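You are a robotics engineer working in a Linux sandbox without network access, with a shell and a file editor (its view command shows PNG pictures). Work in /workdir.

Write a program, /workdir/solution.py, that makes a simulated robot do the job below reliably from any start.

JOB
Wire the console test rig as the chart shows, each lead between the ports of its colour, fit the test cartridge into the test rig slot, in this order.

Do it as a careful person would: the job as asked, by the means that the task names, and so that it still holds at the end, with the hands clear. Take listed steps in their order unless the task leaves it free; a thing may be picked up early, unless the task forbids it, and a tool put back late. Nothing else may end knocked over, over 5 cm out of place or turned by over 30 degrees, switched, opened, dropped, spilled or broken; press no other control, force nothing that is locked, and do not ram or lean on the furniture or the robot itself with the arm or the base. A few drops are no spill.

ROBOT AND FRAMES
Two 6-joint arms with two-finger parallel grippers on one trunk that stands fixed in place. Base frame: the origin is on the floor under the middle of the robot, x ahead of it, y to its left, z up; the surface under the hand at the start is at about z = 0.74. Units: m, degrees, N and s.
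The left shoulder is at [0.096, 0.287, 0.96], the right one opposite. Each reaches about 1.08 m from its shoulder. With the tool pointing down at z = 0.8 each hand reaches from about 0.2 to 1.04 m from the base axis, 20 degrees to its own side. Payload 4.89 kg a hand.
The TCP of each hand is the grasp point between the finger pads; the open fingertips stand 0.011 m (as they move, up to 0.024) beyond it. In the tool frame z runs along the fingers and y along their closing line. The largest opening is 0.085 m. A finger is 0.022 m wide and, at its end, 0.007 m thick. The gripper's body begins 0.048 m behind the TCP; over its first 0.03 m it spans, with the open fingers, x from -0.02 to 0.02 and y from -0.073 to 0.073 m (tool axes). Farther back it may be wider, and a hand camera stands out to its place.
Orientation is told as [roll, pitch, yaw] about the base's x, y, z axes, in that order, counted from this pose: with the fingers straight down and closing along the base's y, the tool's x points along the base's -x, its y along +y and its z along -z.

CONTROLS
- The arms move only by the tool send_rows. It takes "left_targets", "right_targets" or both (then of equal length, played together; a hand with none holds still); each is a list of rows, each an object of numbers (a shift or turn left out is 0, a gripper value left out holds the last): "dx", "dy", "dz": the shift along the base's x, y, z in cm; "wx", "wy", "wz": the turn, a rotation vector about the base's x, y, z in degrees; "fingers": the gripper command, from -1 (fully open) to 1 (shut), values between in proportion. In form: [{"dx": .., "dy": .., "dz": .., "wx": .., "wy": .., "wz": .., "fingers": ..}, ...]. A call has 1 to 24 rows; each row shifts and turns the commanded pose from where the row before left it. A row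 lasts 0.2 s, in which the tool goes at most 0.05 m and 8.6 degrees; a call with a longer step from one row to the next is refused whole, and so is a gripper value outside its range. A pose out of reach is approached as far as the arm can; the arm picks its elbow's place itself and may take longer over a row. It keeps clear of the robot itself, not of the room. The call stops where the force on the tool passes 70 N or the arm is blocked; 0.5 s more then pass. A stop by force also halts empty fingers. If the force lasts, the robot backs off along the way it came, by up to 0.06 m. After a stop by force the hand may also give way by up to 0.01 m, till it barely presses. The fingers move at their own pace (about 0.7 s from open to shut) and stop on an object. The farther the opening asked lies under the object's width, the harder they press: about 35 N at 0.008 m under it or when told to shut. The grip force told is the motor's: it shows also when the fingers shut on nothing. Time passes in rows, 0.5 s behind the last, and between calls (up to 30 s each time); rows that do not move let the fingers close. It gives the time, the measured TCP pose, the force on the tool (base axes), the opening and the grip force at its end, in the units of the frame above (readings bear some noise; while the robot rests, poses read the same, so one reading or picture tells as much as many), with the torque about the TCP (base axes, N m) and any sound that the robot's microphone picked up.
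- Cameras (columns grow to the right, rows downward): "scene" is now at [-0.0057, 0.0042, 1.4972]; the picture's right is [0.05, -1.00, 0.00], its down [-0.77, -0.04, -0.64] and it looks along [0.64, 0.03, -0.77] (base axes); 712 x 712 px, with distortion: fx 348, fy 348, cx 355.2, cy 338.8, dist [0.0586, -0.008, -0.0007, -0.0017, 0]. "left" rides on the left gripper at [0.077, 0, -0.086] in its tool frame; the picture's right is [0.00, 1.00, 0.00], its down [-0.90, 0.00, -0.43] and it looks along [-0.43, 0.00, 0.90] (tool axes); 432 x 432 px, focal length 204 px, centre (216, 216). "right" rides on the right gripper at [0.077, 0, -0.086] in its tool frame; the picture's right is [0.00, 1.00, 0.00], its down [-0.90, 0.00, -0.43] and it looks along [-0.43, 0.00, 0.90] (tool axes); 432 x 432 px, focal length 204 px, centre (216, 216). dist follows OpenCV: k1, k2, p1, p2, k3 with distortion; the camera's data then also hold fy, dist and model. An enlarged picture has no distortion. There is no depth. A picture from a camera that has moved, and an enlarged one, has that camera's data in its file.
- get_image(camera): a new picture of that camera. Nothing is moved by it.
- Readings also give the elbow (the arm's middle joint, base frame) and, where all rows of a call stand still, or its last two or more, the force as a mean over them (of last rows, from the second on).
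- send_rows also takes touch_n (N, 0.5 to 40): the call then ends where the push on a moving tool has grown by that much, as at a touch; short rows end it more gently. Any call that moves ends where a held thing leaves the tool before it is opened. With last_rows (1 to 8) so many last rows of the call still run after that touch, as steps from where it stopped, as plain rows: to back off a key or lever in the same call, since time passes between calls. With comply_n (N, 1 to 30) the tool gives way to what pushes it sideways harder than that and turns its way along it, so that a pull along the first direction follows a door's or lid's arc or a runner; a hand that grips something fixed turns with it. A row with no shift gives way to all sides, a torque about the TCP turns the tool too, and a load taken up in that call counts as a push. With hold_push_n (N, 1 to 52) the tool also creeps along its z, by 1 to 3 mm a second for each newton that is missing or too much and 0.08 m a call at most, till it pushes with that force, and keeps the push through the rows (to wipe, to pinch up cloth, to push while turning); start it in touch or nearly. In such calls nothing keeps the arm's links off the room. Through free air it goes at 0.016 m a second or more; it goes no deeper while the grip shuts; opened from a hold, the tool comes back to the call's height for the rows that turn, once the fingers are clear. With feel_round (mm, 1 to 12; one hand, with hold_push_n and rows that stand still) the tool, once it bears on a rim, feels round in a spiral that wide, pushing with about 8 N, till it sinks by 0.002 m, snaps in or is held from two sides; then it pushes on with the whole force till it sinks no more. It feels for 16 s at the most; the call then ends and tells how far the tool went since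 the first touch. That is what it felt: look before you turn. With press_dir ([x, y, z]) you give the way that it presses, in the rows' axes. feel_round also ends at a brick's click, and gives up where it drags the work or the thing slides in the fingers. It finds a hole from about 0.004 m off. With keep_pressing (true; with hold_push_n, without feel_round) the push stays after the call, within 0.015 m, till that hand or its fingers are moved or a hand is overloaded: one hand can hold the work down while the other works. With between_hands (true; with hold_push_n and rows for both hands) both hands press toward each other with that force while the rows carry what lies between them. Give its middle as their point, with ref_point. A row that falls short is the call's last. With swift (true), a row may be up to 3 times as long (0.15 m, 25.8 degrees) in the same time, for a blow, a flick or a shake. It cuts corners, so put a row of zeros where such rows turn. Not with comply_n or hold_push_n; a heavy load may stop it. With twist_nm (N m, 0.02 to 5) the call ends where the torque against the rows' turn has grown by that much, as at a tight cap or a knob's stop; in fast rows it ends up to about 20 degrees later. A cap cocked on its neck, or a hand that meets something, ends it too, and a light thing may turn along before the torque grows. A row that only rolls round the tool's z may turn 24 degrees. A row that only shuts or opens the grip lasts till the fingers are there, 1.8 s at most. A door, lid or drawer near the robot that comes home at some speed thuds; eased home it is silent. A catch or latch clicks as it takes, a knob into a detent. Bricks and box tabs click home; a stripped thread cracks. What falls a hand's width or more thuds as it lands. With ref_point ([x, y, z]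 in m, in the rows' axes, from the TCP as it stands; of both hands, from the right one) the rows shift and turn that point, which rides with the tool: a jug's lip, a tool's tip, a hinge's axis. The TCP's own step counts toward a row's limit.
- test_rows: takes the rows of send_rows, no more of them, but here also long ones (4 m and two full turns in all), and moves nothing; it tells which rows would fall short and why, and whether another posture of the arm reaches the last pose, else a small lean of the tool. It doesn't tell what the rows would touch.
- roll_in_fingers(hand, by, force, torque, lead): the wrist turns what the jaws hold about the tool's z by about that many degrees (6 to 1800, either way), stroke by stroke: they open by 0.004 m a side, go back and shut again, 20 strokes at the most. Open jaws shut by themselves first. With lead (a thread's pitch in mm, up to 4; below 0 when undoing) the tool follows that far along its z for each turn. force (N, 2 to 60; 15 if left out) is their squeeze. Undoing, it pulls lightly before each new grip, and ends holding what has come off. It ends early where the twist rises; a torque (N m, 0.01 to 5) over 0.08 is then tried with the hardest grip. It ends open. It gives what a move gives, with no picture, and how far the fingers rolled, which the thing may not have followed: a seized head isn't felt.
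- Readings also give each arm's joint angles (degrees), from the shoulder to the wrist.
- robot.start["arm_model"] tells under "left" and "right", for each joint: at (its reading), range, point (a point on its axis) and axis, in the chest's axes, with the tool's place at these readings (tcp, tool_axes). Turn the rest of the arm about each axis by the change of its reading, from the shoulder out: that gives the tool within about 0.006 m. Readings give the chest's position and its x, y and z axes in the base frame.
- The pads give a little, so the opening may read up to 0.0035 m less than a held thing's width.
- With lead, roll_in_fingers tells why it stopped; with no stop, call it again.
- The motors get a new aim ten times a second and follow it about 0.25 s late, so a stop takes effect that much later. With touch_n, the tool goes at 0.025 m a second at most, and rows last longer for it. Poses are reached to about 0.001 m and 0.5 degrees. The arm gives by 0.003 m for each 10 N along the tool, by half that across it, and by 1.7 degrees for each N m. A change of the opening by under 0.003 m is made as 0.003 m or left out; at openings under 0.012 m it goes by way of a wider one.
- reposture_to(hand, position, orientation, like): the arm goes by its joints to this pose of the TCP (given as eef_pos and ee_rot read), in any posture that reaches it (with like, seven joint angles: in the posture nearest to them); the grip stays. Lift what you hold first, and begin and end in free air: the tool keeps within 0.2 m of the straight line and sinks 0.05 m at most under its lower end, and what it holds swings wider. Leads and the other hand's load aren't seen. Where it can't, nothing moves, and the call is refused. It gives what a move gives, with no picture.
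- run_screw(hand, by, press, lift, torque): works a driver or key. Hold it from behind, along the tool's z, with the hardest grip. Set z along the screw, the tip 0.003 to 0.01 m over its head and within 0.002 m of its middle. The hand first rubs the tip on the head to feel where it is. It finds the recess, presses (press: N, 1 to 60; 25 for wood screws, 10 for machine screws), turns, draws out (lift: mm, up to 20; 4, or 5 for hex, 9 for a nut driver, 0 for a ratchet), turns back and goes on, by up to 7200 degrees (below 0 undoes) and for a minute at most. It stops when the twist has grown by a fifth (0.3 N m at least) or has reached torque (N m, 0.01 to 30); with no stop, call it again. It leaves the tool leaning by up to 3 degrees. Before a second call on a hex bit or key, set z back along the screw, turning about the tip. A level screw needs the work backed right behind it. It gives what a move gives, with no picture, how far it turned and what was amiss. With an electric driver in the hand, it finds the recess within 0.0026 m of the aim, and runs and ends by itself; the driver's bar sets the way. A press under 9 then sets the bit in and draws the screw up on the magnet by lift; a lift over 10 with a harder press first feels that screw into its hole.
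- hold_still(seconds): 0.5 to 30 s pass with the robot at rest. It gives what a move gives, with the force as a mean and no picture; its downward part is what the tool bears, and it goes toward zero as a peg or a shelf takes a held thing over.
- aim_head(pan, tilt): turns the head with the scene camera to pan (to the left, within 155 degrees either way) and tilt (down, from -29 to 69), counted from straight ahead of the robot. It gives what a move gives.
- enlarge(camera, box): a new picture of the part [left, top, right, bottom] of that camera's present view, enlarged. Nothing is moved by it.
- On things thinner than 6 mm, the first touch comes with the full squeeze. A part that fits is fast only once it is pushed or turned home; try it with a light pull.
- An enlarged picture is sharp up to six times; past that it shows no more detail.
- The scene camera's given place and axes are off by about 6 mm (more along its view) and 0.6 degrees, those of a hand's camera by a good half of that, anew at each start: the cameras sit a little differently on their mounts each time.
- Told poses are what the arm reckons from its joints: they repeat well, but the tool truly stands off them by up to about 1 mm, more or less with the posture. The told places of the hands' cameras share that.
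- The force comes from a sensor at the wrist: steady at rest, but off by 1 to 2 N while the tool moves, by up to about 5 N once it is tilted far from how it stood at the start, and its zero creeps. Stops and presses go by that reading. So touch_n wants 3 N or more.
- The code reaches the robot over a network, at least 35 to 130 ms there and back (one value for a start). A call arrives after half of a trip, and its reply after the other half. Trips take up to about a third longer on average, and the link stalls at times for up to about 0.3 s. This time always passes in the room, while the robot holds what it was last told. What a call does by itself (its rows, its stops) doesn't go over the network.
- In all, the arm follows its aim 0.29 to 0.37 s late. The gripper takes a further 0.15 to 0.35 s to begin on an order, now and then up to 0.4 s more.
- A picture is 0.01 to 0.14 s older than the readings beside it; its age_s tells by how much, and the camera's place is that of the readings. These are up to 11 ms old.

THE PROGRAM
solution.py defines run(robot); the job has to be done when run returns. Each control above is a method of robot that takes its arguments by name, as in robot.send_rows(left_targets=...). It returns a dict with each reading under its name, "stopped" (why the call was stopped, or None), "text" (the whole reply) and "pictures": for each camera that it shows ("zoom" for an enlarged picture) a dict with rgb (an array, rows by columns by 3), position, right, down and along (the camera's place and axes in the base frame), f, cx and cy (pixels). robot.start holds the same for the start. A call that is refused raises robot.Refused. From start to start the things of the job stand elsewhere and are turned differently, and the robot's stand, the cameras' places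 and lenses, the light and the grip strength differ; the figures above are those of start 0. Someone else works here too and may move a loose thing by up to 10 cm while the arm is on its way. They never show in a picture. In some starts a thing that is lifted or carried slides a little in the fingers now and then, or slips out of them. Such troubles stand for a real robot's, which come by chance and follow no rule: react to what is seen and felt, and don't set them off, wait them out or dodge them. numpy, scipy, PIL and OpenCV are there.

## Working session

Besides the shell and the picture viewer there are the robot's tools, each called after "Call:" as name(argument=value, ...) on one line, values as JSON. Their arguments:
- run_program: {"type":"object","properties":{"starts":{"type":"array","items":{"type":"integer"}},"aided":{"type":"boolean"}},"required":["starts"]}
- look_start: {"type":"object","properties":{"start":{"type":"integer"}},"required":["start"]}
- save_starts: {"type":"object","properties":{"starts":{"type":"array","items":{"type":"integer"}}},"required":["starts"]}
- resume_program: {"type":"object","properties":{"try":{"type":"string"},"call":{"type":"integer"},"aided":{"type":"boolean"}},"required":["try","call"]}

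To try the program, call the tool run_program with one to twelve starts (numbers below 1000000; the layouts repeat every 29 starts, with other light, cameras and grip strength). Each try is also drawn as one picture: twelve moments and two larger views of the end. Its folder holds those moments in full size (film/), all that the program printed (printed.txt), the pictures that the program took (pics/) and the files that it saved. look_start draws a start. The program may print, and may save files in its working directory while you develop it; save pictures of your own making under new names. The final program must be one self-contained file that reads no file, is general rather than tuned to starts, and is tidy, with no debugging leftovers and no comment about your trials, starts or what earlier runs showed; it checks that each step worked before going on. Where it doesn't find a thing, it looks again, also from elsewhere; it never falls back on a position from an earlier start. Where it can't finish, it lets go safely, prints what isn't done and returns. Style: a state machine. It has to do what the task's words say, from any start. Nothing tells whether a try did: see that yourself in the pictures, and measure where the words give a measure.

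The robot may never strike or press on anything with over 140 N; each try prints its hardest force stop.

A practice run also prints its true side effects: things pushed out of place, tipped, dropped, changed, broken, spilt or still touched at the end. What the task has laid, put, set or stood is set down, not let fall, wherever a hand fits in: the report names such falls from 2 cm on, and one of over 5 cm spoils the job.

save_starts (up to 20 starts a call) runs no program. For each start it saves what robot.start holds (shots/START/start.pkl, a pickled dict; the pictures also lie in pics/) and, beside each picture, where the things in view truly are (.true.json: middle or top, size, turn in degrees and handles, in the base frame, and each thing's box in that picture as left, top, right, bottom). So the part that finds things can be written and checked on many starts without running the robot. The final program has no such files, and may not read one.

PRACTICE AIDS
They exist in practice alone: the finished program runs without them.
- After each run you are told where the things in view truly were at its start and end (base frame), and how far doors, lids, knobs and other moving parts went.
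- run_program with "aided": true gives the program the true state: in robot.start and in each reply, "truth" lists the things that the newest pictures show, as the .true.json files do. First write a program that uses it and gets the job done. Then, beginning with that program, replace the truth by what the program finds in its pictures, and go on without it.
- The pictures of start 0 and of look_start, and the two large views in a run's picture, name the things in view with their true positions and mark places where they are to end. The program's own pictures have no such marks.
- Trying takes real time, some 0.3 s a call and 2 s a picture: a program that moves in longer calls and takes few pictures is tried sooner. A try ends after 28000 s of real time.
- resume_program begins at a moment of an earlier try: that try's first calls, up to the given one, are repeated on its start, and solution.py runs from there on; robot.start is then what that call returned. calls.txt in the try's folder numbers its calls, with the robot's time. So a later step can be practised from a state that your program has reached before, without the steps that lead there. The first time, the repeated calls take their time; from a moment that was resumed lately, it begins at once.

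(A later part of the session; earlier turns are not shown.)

Call:
run_program(starts=[454,455,458,461,463,464,475,473,491,477,482,471])

```text
start 454: the program ran to its end; ended at 495 s after 282 calls; force stops 0; side effects: none; picture: runs/029_start454/film.png
truly, at the start (base frame, m): patch lead middle [0.609, 0.481, 0.743]; power plug middle [0.701, 0.507, 0.746], turned -87.0 degrees; power plug middle [0.703, 0.465, 0.746], turned -87.0 degrees; patch lead middle [0.507, 0.566, 0.742]; phono plug middle [0.602, 0.572, 0.746], turned -99.0 degrees; phono plug middle [0.596, 0.531, 0.746], turned -98.0 degrees; patch lead middle [0.879, 0.478, 0.743]; phono plug middle [0.97, 0.505, 0.746], turned -86.0 degrees; phono plug middle [0.973, 0.463, 0.746], turned -86.0 degrees; patch lead middle [0.617, -0.54, 0.743]; phono plug middle [0.696, -0.486, 0.746], turned -69.0 degrees; phono plug middle [0.712, -0.525, 0.746], turned -69.0 degrees; patch lead middle [0.716, -0.582, 0.743]; monitor plug middle [0.812, -0.564, 0.746], turned -92.0 degrees; monitor plug middle [0.811, -0.606, 0.746], turned -92.0 degrees; test cartridge middle [0.752, 0.379, 0.785], turned -4.0 degrees
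truly, at the end (base frame, m): patch lead middle [0.61, 0.249, 0.763]; power plug middle [0.702, 0.288, 0.784], turned -95.0 degrees; power plug middle [0.694, 0.196, 0.784], turned -94.0 degrees; patch lead middle [0.598, -0.033, 0.763]; phono plug middle [0.683, 0.046, 0.784], turned -94.0 degrees; phono plug middle [0.67, -0.126, 0.784], turned -95.0 degrees; patch lead middle [0.602, 0.051, 0.772]; phono plug middle [0.69, 0.136, 0.784], turned -94.0 degrees; phono plug middle [0.676, -0.036, 0.784], turned -94.0 degrees; patch lead middle [0.606, 0.018, 0.778]; phono plug middle [0.673, -0.081, 0.784], turned -95.0 degrees; phono plug middle [0.686, 0.092, 0.784], turned -96.0 degrees; patch lead middle [0.575, -0.223, 0.776]; monitor plug middle [0.659, -0.292, 0.784], turned -95.0 degrees; monitor plug middle [0.668, -0.18, 0.784], turned 86.0 degrees; test cartridge middle [0.757, 0.116, 0.847], turned -94.0 degrees
Done: the rig is wired and the cartridge is fitted.

start 455: the program ran to its end; ended at 506 s after 292 calls; force stops 0; side effects: none; picture: runs/029_start455/film.png
truly, at the start (base frame, m): patch lead middle [0.602, 0.442, 0.743]; power plug middle [0.694, 0.436, 0.746], turned -105.0 degrees; power plug middle [0.688, 0.393, 0.746], turned -109.0 degrees; patch lead middle [0.58, 0.535, 0.743]; phono plug middle [0.68, 0.526, 0.746], turned -100.0 degrees; phono plug middle [0.658, 0.494, 0.746], turned -105.0 degrees; patch lead middle [0.825, 0.423, 0.743]; phono plug middle [0.899, 0.483, 0.746], turned -63.0 degrees; phono plug middle [0.918, 0.446, 0.746], turned -63.0 degrees; patch lead middle [0.69, -0.557, 0.743]; phono plug middle [0.784, -0.538, 0.746], turned -91.0 degrees; phono plug middle [0.783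, -0.58, 0.746], turned -91.0 degrees; patch lead middle [0.54, -0.631, 0.743]; monitor plug middle [0.636, -0.61, 0.746], turned -90.0 degrees; monitor plug middle [0.636, -0.652, 0.746], turned -90.0 degrees; test cartridge middle [0.767, 0.309, 0.785], turned 0.0 degrees
truly, at the end (base frame, m): patch lead middle [0.634, 0.168, 0.762]; power plug middle [0.723, 0.214, 0.783], turned -91.0 degrees; power plug middle [0.722, 0.122, 0.784], turned -90.0 degrees; patch lead middle [0.642, -0.113, 0.762]; phono plug middle [0.721, -0.028, 0.784], turned -89.0 degrees; phono plug middle [0.72, -0.2, 0.784], turned -92.0 degrees; patch lead middle [0.641, -0.025, 0.766]; phono plug middle [0.722, 0.062, 0.784], turned -90.0 degrees; phono plug middle [0.721, -0.111, 0.784], turned -91.0 degrees; patch lead middle [0.641, -0.069, 0.763]; phono plug middle [0.721, 0.016, 0.783], turned -89.0 degrees; phono plug middle [0.72, -0.156, 0.784], turned -92.0 degrees; patch lead middle [0.654, -0.294, 0.775]; monitor plug middle [0.721, -0.368, 0.784], turned -91.0 degrees; monitor plug middle [0.722, -0.255, 0.784], turned -91.0 degrees; test cartridge middle [0.79, 0.047, 0.847], turned -90.0 degrees
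Done: the rig is wired and the cartridge is fitted.

start 458: the program ran to its end; ended at 512 s after 292 calls; force stops 0; side effects: none; picture: runs/029_start458/film.png
truly, at the start (base frame, m): patch lead middle [0.629, 0.539, 0.743]; power plug middle [0.724, 0.552, 0.746], turned -95.0 degrees; power plug middle [0.72, 0.51, 0.746], turned -95.0 degrees; patch lead middle [0.644, 0.597, 0.743]; phono plug middle [0.735, 0.625, 0.746], turned -86.0 degrees; phono plug middle [0.738, 0.583, 0.746], turned -86.0 degrees; patch lead middle [0.987, 0.521, 0.743]; phono plug middle [1.079, 0.497, 0.746], turned -117.0 degrees; phono plug middle [1.059, 0.459, 0.746], turned -117.0 degrees; patch lead middle [0.582, -0.49, 0.743]; phono plug middle [0.657, -0.431, 0.746], turned -64.0 degrees; phono plug middle [0.675, -0.468, 0.746], turned -64.0 degrees; patch lead middle [0.664, -0.543, 0.743]; monitor plug middle [0.759, -0.519, 0.746], turned -88.0 degrees; monitor plug middle [0.76, -0.561, 0.746], turned -88.0 degrees; test cartridge middle [0.783, 0.414, 0.785], turned 3.0 degrees
truly, at the end (base frame, m): patch lead middle [0.658, 0.267, 0.762]; power plug middle [0.744, 0.317, 0.784], turned -88.0 degrees; power plug middle [0.748, 0.225, 0.784], turned -87.0 degrees; patch lead middle [0.682, -0.014, 0.762]; phono plug middle [0.755, 0.075, 0.784], turned -87.0 degrees; phono plug middle [0.764, -0.097, 0.784], turned -89.0 degrees; patch lead middle [0.675, 0.075, 0.766]; phono plug middle [0.751, 0.165, 0.784], turned -87.0 degrees; phono plug middle [0.759, -0.007, 0.784], turned -88.0 degrees; patch lead middle [0.719, 0.033, 0.775]; phono plug middle [0.761, -0.053, 0.783], turned -87.0 degrees; phono plug middle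 [0.753, 0.12, 0.783], turned -90.0 degrees; patch lead middle [0.694, -0.2, 0.776]; monitor plug middle [0.774, -0.264, 0.784], turned -88.0 degrees; monitor plug middle [0.769, -0.151, 0.784], turned -87.0 degrees; test cartridge middle [0.82, 0.153, 0.847], turned -88.0 degrees
Done: the rig is wired and the cartridge is fitted.

start 461: the program ran to its end; ended at 516 s after 283 calls; force stops 0; side effects: none; picture: runs/029_start461/film.png
truly, at the start (base frame, m): patch lead middle [0.497, 0.442, 0.743]; power plug middle [0.593, 0.44, 0.746], turned -101.0 degrees; power plug middle [0.583, 0.403, 0.746], turned -104.0 degrees; patch lead middle [0.506, 0.505, 0.743]; phono plug middle [0.599, 0.52, 0.746], turned -92.0 degrees; phono plug middle [0.598, 0.482, 0.746], turned -95.0 degrees; patch lead middle [0.687, 0.454, 0.743]; phono plug middle [0.782, 0.446, 0.746], turned -108.0 degrees; phono plug middle [0.769, 0.406, 0.746], turned -108.0 degrees; patch lead middle [0.397, -0.489, 0.741]; phono plug middle [0.49, -0.514, 0.746], turned -117.0 degrees; phono plug middle [0.471, -0.551, 0.746], turned -117.0 degrees; patch lead middle [0.586, -0.624, 0.743]; monitor plug middle [0.682, -0.604, 0.746], turned -90.0 degrees; monitor plug middle [0.682, -0.646, 0.746], turned -90.0 degrees; test cartridge middle [0.636, 0.326, 0.785], turned 1.0 degrees
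truly, at the end (base frame, m): patch lead middle [0.507, 0.183, 0.762]; power plug middle [0.595, 0.23, 0.783], turned -89.0 degrees; power plug middle [0.597, 0.138, 0.784], turned -89.0 degrees; patch lead middle [0.523, -0.099, 0.762]; phono plug middle [0.599, -0.012, 0.784], turned -88.0 degrees; phono plug middle [0.603, -0.184, 0.784], turned -91.0 degrees; patch lead middle [0.519, -0.016, 0.77]; phono plug middle [0.597, 0.078, 0.784], turned -87.0 degrees; phono plug middle [0.601, -0.095, 0.784], turned -89.0 degrees; patch lead middle [0.524, -0.047, 0.776]; phono plug middle [0.602, -0.139, 0.784], turned -89.0 degrees; phono plug middle [0.598, 0.034, 0.783], turned -92.0 degrees; patch lead middle [0.517, -0.291, 0.778]; monitor plug middle [0.608, -0.351, 0.784], turned -89.0 degrees; monitor plug middle [0.606, -0.238, 0.784], turned 91.0 degrees; test cartridge middle [0.667, 0.065, 0.847], turned -89.0 degrees
Done: the rig is wired and the cartridge is fitted.

start 463: the program ran to its end; ended at 493 s after 282 calls; force stops 0; side effects: none; picture: runs/029_start463/film.png
truly, at the start (base frame, m): patch lead middle [0.55, 0.623, 0.741]; power plug middle [0.641, 0.592, 0.746], turned -118.0 degrees; power plug middle [0.619, 0.557, 0.746], turned -122.0 degrees; patch lead middle [0.642, 0.65, 0.743]; phono plug middle [0.734, 0.674, 0.746], turned -88.0 degrees; phono plug middle [0.736, 0.632, 0.746], turned -88.0 degrees; patch lead middle [0.963, 0.57, 0.743]; phono plug middle [1.053, 0.601, 0.746], turned -84.0 degrees; phono plug middle [1.058, 0.559, 0.746], turned -84.0 degrees; patch lead middle [0.579, -0.422, 0.743]; phono plug middle [0.662, -0.373, 0.746], turned -72.0 degrees; phono plug middle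 [0.675, -0.413, 0.746], turned -72.0 degrees; patch lead middle [0.765, -0.445, 0.743]; monitor plug middle [0.858, -0.413, 0.746], turned -83.0 degrees; monitor plug middle [0.863, -0.454, 0.746], turned -83.0 degrees; test cartridge middle [0.792, 0.497, 0.785], turned -1.0 degrees
truly, at the end (base frame, m): patch lead middle [0.658, 0.358, 0.763]; power plug middle [0.748, 0.402, 0.784], turned -91.0 degrees; power plug middle [0.747, 0.31, 0.783], turned -91.0 degrees; patch lead middle [0.666, 0.075, 0.763]; phono plug middle [0.745, 0.16, 0.784], turned -90.0 degrees; phono plug middle [0.743, -0.012, 0.784], turned -91.0 degrees; patch lead middle [0.665, 0.165, 0.766]; phono plug middle [0.746, 0.25, 0.784], turned -90.0 degrees; phono plug middle [0.744, 0.078, 0.783], turned -92.0 degrees; patch lead middle [0.711, 0.119, 0.777]; phono plug middle [0.744, 0.032, 0.783], turned -91.0 degrees; phono plug middle [0.746, 0.205, 0.784], turned -92.0 degrees; patch lead middle [0.657, -0.118, 0.772]; monitor plug middle [0.744, -0.179, 0.784], turned -91.0 degrees; monitor plug middle [0.745, -0.067, 0.784], turned 89.0 degrees; test cartridge middle [0.815, 0.235, 0.847], turned -90.0 degrees
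Done: the rig is wired and the cartridge is fitted.

start 464: the program ran to its end; ended at 494 s after 291 calls; force stops 0; side effects: none; picture: runs/029_start464/film.png
truly, at the start (base frame, m): patch lead middle [0.655, 0.533, 0.743]; power plug middle [0.749, 0.554, 0.746], turned -90.0 degrees; power plug middle [0.749, 0.512, 0.746], turned -90.0 degrees; patch lead middle [0.656, 0.601, 0.743]; phono plug middle [0.748, 0.622, 0.746], turned -90.0 degrees; phono plug middle [0.748, 0.58, 0.746], turned -90.0 degrees; patch lead middle [0.795, 0.581, 0.746]; phono plug middle [0.848, 0.573, 0.746], turned -125.0 degrees; phono plug middle [0.824, 0.539, 0.746], turned -125.0 degrees; patch lead middle [0.583, -0.475, 0.743]; phono plug middle [0.659, -0.417, 0.746], turned -65.0 degrees; phono plug middle [0.677, -0.455, 0.746], turned -65.0 degrees; patch lead middle [0.756, -0.552, 0.743]; monitor plug middle [0.84, -0.502, 0.746], turned -72.0 degrees; monitor plug middle [0.854, -0.542, 0.746], turned -72.0 degrees; test cartridge middle [0.818, 0.417, 0.785], turned -1.0 degrees
truly, at the end (base frame, m): patch lead middle [0.685, 0.278, 0.762]; power plug middle [0.774, 0.323, 0.783], turned -91.0 degrees; power plug middle [0.773, 0.231, 0.784], turned -91.0 degrees; patch lead middle [0.69, -0.001, 0.783]; phono plug middle [0.769, -0.092, 0.784], turned -91.0 degrees; phono plug middle [0.771, 0.081, 0.784], turned 90.0 degrees; patch lead middle [0.718, 0.09, 0.788]; phono plug middle [0.77, -0.001, 0.784], turned -93.0 degrees; phono plug middle [0.772, 0.171, 0.784], turned 90.0 degrees; patch lead middle [0.703, 0.05, 0.788]; phono plug middle [0.769, -0.047, 0.784], turned -92.0 degrees; phono plug middle [0.771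, 0.126, 0.783], turned -95.0 degrees; patch lead middle [0.73, -0.187, 0.763]; monitor plug middle [0.769, -0.259, 0.784], turned -91.0 degrees; monitor plug middle [0.771, -0.146, 0.784], turned -91.0 degrees; test cartridge middle [0.841, 0.155, 0.847], turned -91.0 degrees
Done: the rig is wired and the cartridge is fitted.

start 475: the program ran to its end; ended at 971 s after 525 calls; force stops 0; side effects: none; picture: runs/029_start475/film.png
truly, at the start (base frame, m): patch lead middle [0.478, 0.557, 0.745]; power plug middle [0.559, 0.62, 0.746], turned -62.0 degrees; power plug middle [0.574, 0.555, 0.746], turned -75.0 degrees; patch lead middle [0.545, 0.613, 0.743]; phono plug middle [0.638, 0.629, 0.746], turned -94.0 degrees; phono plug middle [0.637, 0.587, 0.746], turned -91.0 degrees; patch lead middle [0.771, 0.462, 0.747]; phono plug middle [0.821, 0.459, 0.746], turned -60.0 degrees; phono plug middle [0.842, 0.423, 0.746], turned -60.0 degrees; patch lead middle [0.454, -0.459, 0.743]; phono plug middle [0.541, -0.419, 0.746], turned -75.0 degrees; phono plug middle [0.548, -0.459, 0.746], turned -80.0 degrees; patch lead middle [0.465, -0.523, 0.743]; monitor plug middle [0.561, -0.511, 0.746], turned -94.0 degrees; monitor plug middle [0.559, -0.552, 0.746], turned -95.0 degrees; test cartridge middle [0.666, 0.445, 0.785], turned -4.0 degrees
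truly, at the end (base frame, m): patch lead middle [0.525, 0.313, 0.763]; power plug middle [0.617, 0.353, 0.784], turned -93.0 degrees; power plug middle [0.611, 0.262, 0.784], turned -94.0 degrees; patch lead middle [0.502, -0.15, 0.761]; phono plug middle [0.486, -0.289, 0.747], turned -147.0 degrees; phono plug middle [0.59, -0.061, 0.784], turned 87.0 degrees; patch lead middle [0.573, 0.131, 0.795]; phono plug middle [0.596, 0.029, 0.784], turned -95.0 degrees; phono plug middle [0.607, 0.201, 0.784], turned -93.0 degrees; patch lead middle [0.572, 0.072, 0.78]; phono plug middle [0.593, -0.016, 0.784], turned -93.0 degrees; phono plug middle [0.604, 0.157, 0.784], turned -95.0 degrees; patch lead middle [0.501, -0.156, 0.762]; monitor plug middle [0.582, -0.228, 0.784], turned -94.0 degrees; monitor plug middle [0.589, -0.115, 0.784], turned -95.0 degrees; test cartridge middle [0.666, 0.445, 0.785], turned -4.0 degrees
Stopped, as the red lead could not be plugged in. Not done: the red lead, the cartridge.

start 473: the program ran to its end; ended at 526 s after 304 calls; force stops 0; side effects: none; picture: runs/029_start473/film.png
truly, at the start (base frame, m): patch lead middle [0.518, 0.452, 0.745]; power plug middle [0.608, 0.483, 0.746], turned -86.0 degrees; power plug middle [0.611, 0.441, 0.746], turned -86.0 degrees; patch lead middle [0.444, 0.469, 0.743]; phono plug middle [0.539, 0.475, 0.746], turned -99.0 degrees; phono plug middle [0.533, 0.434, 0.746], turned -99.0 degrees; patch lead middle [0.791, 0.382, 0.743]; phono plug middle [0.873, 0.411, 0.746], turned -69.0 degrees; phono plug middle [0.888, 0.372, 0.746], turned -69.0 degrees; patch lead middle [0.527, -0.549, 0.743]; phono plug middle [0.622, -0.538, 0.746], turned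 -96.0 degrees; phono plug middle [0.617, -0.58, 0.746], turned -97.0 degrees; patch lead middle [0.587, -0.578, 0.744]; monitor plug middle [0.685, -0.586, 0.746], turned -108.0 degrees; monitor plug middle [0.672, -0.626, 0.746], turned -107.0 degrees; test cartridge middle [0.663, 0.334, 0.785], turned -6.0 degrees
truly, at the end (base frame, m): patch lead middle [0.519, 0.21, 0.762]; power plug middle [0.611, 0.244, 0.784], turned -96.0 degrees; power plug middle [0.601, 0.153, 0.784], turned -97.0 degrees; patch lead middle [0.497, -0.073, 0.764]; phono plug middle [0.585, 0.003, 0.784], turned -95.0 degrees; phono plug middle [0.566, -0.168, 0.783], turned -99.0 degrees; patch lead middle [0.519, 0.012, 0.773]; phono plug middle [0.576, -0.079, 0.784], turned -96.0 degrees; phono plug middle [0.594, 0.093, 0.784], turned -94.0 degrees; patch lead middle [0.536, -0.034, 0.775]; phono plug middle [0.571, -0.123, 0.783], turned -96.0 degrees; phono plug middle [0.589, 0.049, 0.783], turned -98.0 degrees; patch lead middle [0.468, -0.264, 0.782]; monitor plug middle [0.551, -0.335, 0.784], turned -96.0 degrees; monitor plug middle [0.563, -0.222, 0.784], turned 85.0 degrees; test cartridge middle [0.661, 0.071, 0.847], turned -96.0 degrees
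Done: the rig is wired and the cartridge is fitted.

start 491: the program ran to its end; ended at 528 s after 303 calls; force stops 0; side effects: none; picture: runs/029_start491/film.png
truly, at the start (base frame, m): patch lead middle [0.401, 0.317, 0.742]; power plug middle [0.466, 0.387, 0.746], turned -56.0 degrees; power plug middle [0.489, 0.352, 0.746], turned -56.0 degrees; patch lead middle [0.506, 0.451, 0.743]; phono plug middle [0.598, 0.472, 0.746], turned -90.0 degrees; phono plug middle [0.598, 0.43, 0.746], turned -90.0 degrees; patch lead middle [0.733, 0.333, 0.743]; phono plug middle [0.8, 0.309, 0.746], turned -89.0 degrees; phono plug middle [0.801, 0.267, 0.746], turned -89.0 degrees; patch lead middle [0.534, -0.645, 0.743]; phono plug middle [0.624, -0.612, 0.746], turned -83.0 degrees; phono plug middle [0.629, -0.654, 0.746], turned -83.0 degrees; patch lead middle [0.603, -0.648, 0.744]; monitor plug middle [0.693, -0.605, 0.746], turned -82.0 degrees; monitor plug middle [0.699, -0.647, 0.746], turned -82.0 degrees; test cartridge middle [0.644, 0.293, 0.785], turned -4.0 degrees
truly, at the end (base frame, m): patch lead middle [0.503, 0.162, 0.762]; power plug middle [0.594, 0.201, 0.784], turned -94.0 degrees; power plug middle [0.588, 0.11, 0.783], turned -95.0 degrees; patch lead middle [0.493, -0.121, 0.763]; phono plug middle [0.577, -0.04, 0.784], turned -93.0 degrees; phono plug middle [0.564, -0.212, 0.784], turned -95.0 degrees; patch lead middle [0.501, -0.021, 0.773]; phono plug middle [0.583, 0.049, 0.784], turned -93.0 degrees; phono plug middle [0.571, -0.123, 0.784], turned -95.0 degrees; patch lead middle [0.494, -0.073, 0.772]; phono plug middle [0.567, -0.168, 0.784], turned -95.0 degrees; phono plug middle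 [0.58, 0.004, 0.783], turned 90.0 degrees; patch lead middle [0.47, -0.31, 0.775]; monitor plug middle [0.555, -0.379, 0.784], turned -94.0 degrees; monitor plug middle [0.563, -0.267, 0.784], turned 86.0 degrees; test cartridge middle [0.651, 0.03, 0.847], turned -94.0 degrees
Done: the rig is wired and the cartridge is fitted.

start 477: the program ran to its end; ended at 499 s after 292 calls; force stops 0; side effects: none; picture: runs/029_start477/film.png
truly, at the start (base frame, m): patch lead middle [0.533, 0.497, 0.743]; power plug middle [0.629, 0.501, 0.746], turned -100.0 degrees; power plug middle [0.622, 0.46, 0.746], turned -100.0 degrees; patch lead middle [0.538, 0.556, 0.743]; phono plug middle [0.631, 0.577, 0.746], turned -90.0 degrees; phono plug middle [0.631, 0.535, 0.746], turned -90.0 degrees; patch lead middle [0.799, 0.466, 0.743]; phono plug middle [0.88, 0.514, 0.746], turned -69.0 degrees; phono plug middle [0.895, 0.475, 0.746], turned -69.0 degrees; patch lead middle [0.566, -0.545, 0.743]; phono plug middle [0.655, -0.509, 0.746], turned -81.0 degrees; phono plug middle [0.661, -0.551, 0.746], turned -81.0 degrees; patch lead middle [0.642, -0.539, 0.744]; monitor plug middle [0.739, -0.514, 0.746], turned -99.0 degrees; monitor plug middle [0.733, -0.556, 0.746], turned -99.0 degrees; test cartridge middle [0.688, 0.391, 0.785], turned 2.0 degrees
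truly, at the end (base frame, m): patch lead middle [0.561, 0.246, 0.762]; power plug middle [0.648, 0.295, 0.783], turned -88.0 degrees; power plug middle [0.651, 0.203, 0.783], turned -88.0 degrees; patch lead middle [0.582, -0.036, 0.762]; phono plug middle [0.657, 0.053, 0.783], turned -87.0 degrees; phono plug middle [0.663, -0.12, 0.784], turned -89.0 degrees; patch lead middle [0.577, 0.055, 0.766]; phono plug middle [0.653, 0.143, 0.784], turned -87.0 degrees; phono plug middle [0.66, -0.029, 0.784], turned -89.0 degrees; patch lead middle [0.621, 0.011, 0.775]; phono plug middle [0.662, -0.075, 0.783], turned -88.0 degrees; phono plug middle [0.655, 0.098, 0.784], turned -89.0 degrees; patch lead middle [0.631, -0.226, 0.771]; monitor plug middle [0.672, -0.287, 0.784], turned -88.0 degrees; monitor plug middle [0.668, -0.173, 0.784], turned -88.0 degrees; test cartridge middle [0.723, 0.131, 0.847], turned -88.0 degrees
Done: the rig is wired and the cartridge is fitted.

start 482: the program ran to its end; ended at 490 s after 282 calls; force stops 0; side effects: none; picture: runs/029_start482/film.png
truly, at the start (base frame, m): patch lead middle [0.607, 0.415, 0.743]; power plug middle [0.694, 0.456, 0.746], turned -77.0 degrees; power plug middle [0.703, 0.415, 0.746], turned -77.0 degrees; patch lead middle [0.674, 0.509, 0.743]; phono plug middle [0.768, 0.527, 0.746], turned -92.0 degrees; phono plug middle [0.766, 0.485, 0.746], turned -92.0 degrees; patch lead middle [0.877, 0.442, 0.743]; phono plug middle [0.967, 0.472, 0.746], turned -84.0 degrees; phono plug middle [0.971, 0.43, 0.746], turned -84.0 degrees; patch lead middle [0.729, -0.588, 0.743]; phono plug middle [0.802, -0.526, 0.746], turned -62.0 degrees; phono plug middle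 [0.821, -0.563, 0.746], turned -62.0 degrees; patch lead middle [0.779, -0.638, 0.743]; monitor plug middle [0.873, -0.613, 0.746], turned -87.0 degrees; monitor plug middle [0.875, -0.655, 0.746], turned -87.0 degrees; test cartridge middle [0.81, 0.346, 0.785], turned 1.0 degrees
truly, at the end (base frame, m): patch lead middle [0.68, 0.202, 0.762]; power plug middle [0.768, 0.25, 0.783], turned -89.0 degrees; power plug middle [0.769, 0.158, 0.783], turned -89.0 degrees; patch lead middle [0.694, -0.08, 0.764]; phono plug middle [0.771, 0.008, 0.784], turned -88.0 degrees; phono plug middle [0.774, -0.165, 0.784], turned -90.0 degrees; patch lead middle [0.691, 0.005, 0.771]; phono plug middle [0.77, 0.098, 0.784], turned -88.0 degrees; phono plug middle [0.773, -0.075, 0.784], turned -90.0 degrees; patch lead middle [0.695, -0.026, 0.772]; phono plug middle [0.773, -0.119, 0.783], turned -91.0 degrees; phono plug middle [0.771, 0.053, 0.784], turned 91.0 degrees; patch lead middle [0.687, -0.271, 0.779]; monitor plug middle [0.779, -0.332, 0.784], turned -89.0 degrees; monitor plug middle [0.777, -0.219, 0.784], turned 91.0 degrees; test cartridge middle [0.839, 0.084, 0.847], turned -89.0 degrees
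Done: the rig is wired and the cartridge is fitted.

start 471: the program ran to its end; ended at 516 s after 301 calls; force stops 0; side effects: none; picture: runs/029_start471/film.png
truly, at the start (base frame, m): patch lead middle [0.563, 0.428, 0.743]; power plug middle [0.658, 0.441, 0.746], turned -95.0 degrees; power plug middle [0.654, 0.399, 0.746], turned -95.0 degrees; patch lead middle [0.556, 0.501, 0.743]; phono plug middle [0.648, 0.522, 0.746], turned -90.0 degrees; phono plug middle [0.648, 0.48, 0.746], turned -90.0 degrees; patch lead middle [0.796, 0.46, 0.743]; phono plug middle [0.886, 0.489, 0.746], turned -85.0 degrees; phono plug middle [0.89, 0.447, 0.746], turned -85.0 degrees; patch lead middle [0.542, -0.559, 0.745]; phono plug middle [0.635, -0.538, 0.746], turned -88.0 degrees; phono plug middle [0.636, -0.571, 0.746], turned -90.0 degrees; patch lead middle [0.615, -0.58, 0.743]; monitor plug middle [0.713, -0.573, 0.746], turned -98.0 degrees; monitor plug middle [0.706, -0.614, 0.746], turned -97.0 degrees; test cartridge middle [0.711, 0.318, 0.785], turned -1.0 degrees
truly, at the end (base frame, m): patch lead middle [0.576, 0.18, 0.763]; power plug middle [0.665, 0.224, 0.784], turned -91.0 degrees; power plug middle [0.663, 0.132, 0.784], turned -91.0 degrees; patch lead middle [0.593, -0.102, 0.772]; phono plug middle [0.656, -0.191, 0.784], turned -94.0 degrees; phono plug middle [0.66, -0.019, 0.784], turned -90.0 degrees; patch lead middle [0.579, -0.017, 0.771]; phono plug middle [0.662, 0.071, 0.784], turned -90.0 degrees; phono plug middle [0.658, -0.101, 0.784], turned -92.0 degrees; patch lead middle [0.583, -0.05, 0.772]; phono plug middle [0.657, -0.146, 0.783], turned -93.0 degrees; phono plug middle [0.661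, 0.026, 0.783], turned 91.0 degrees; patch lead middle [0.567, -0.3, 0.763]; monitor plug middle [0.657, -0.245, 0.784], turned -91.0 degrees; monitor plug middle [0.655, -0.358, 0.784], turned -92.0 degrees; test cartridge middle [0.73, 0.055, 0.847], turned -92.0 degrees
Done: the rig is wired and the cartridge is fitted.
```

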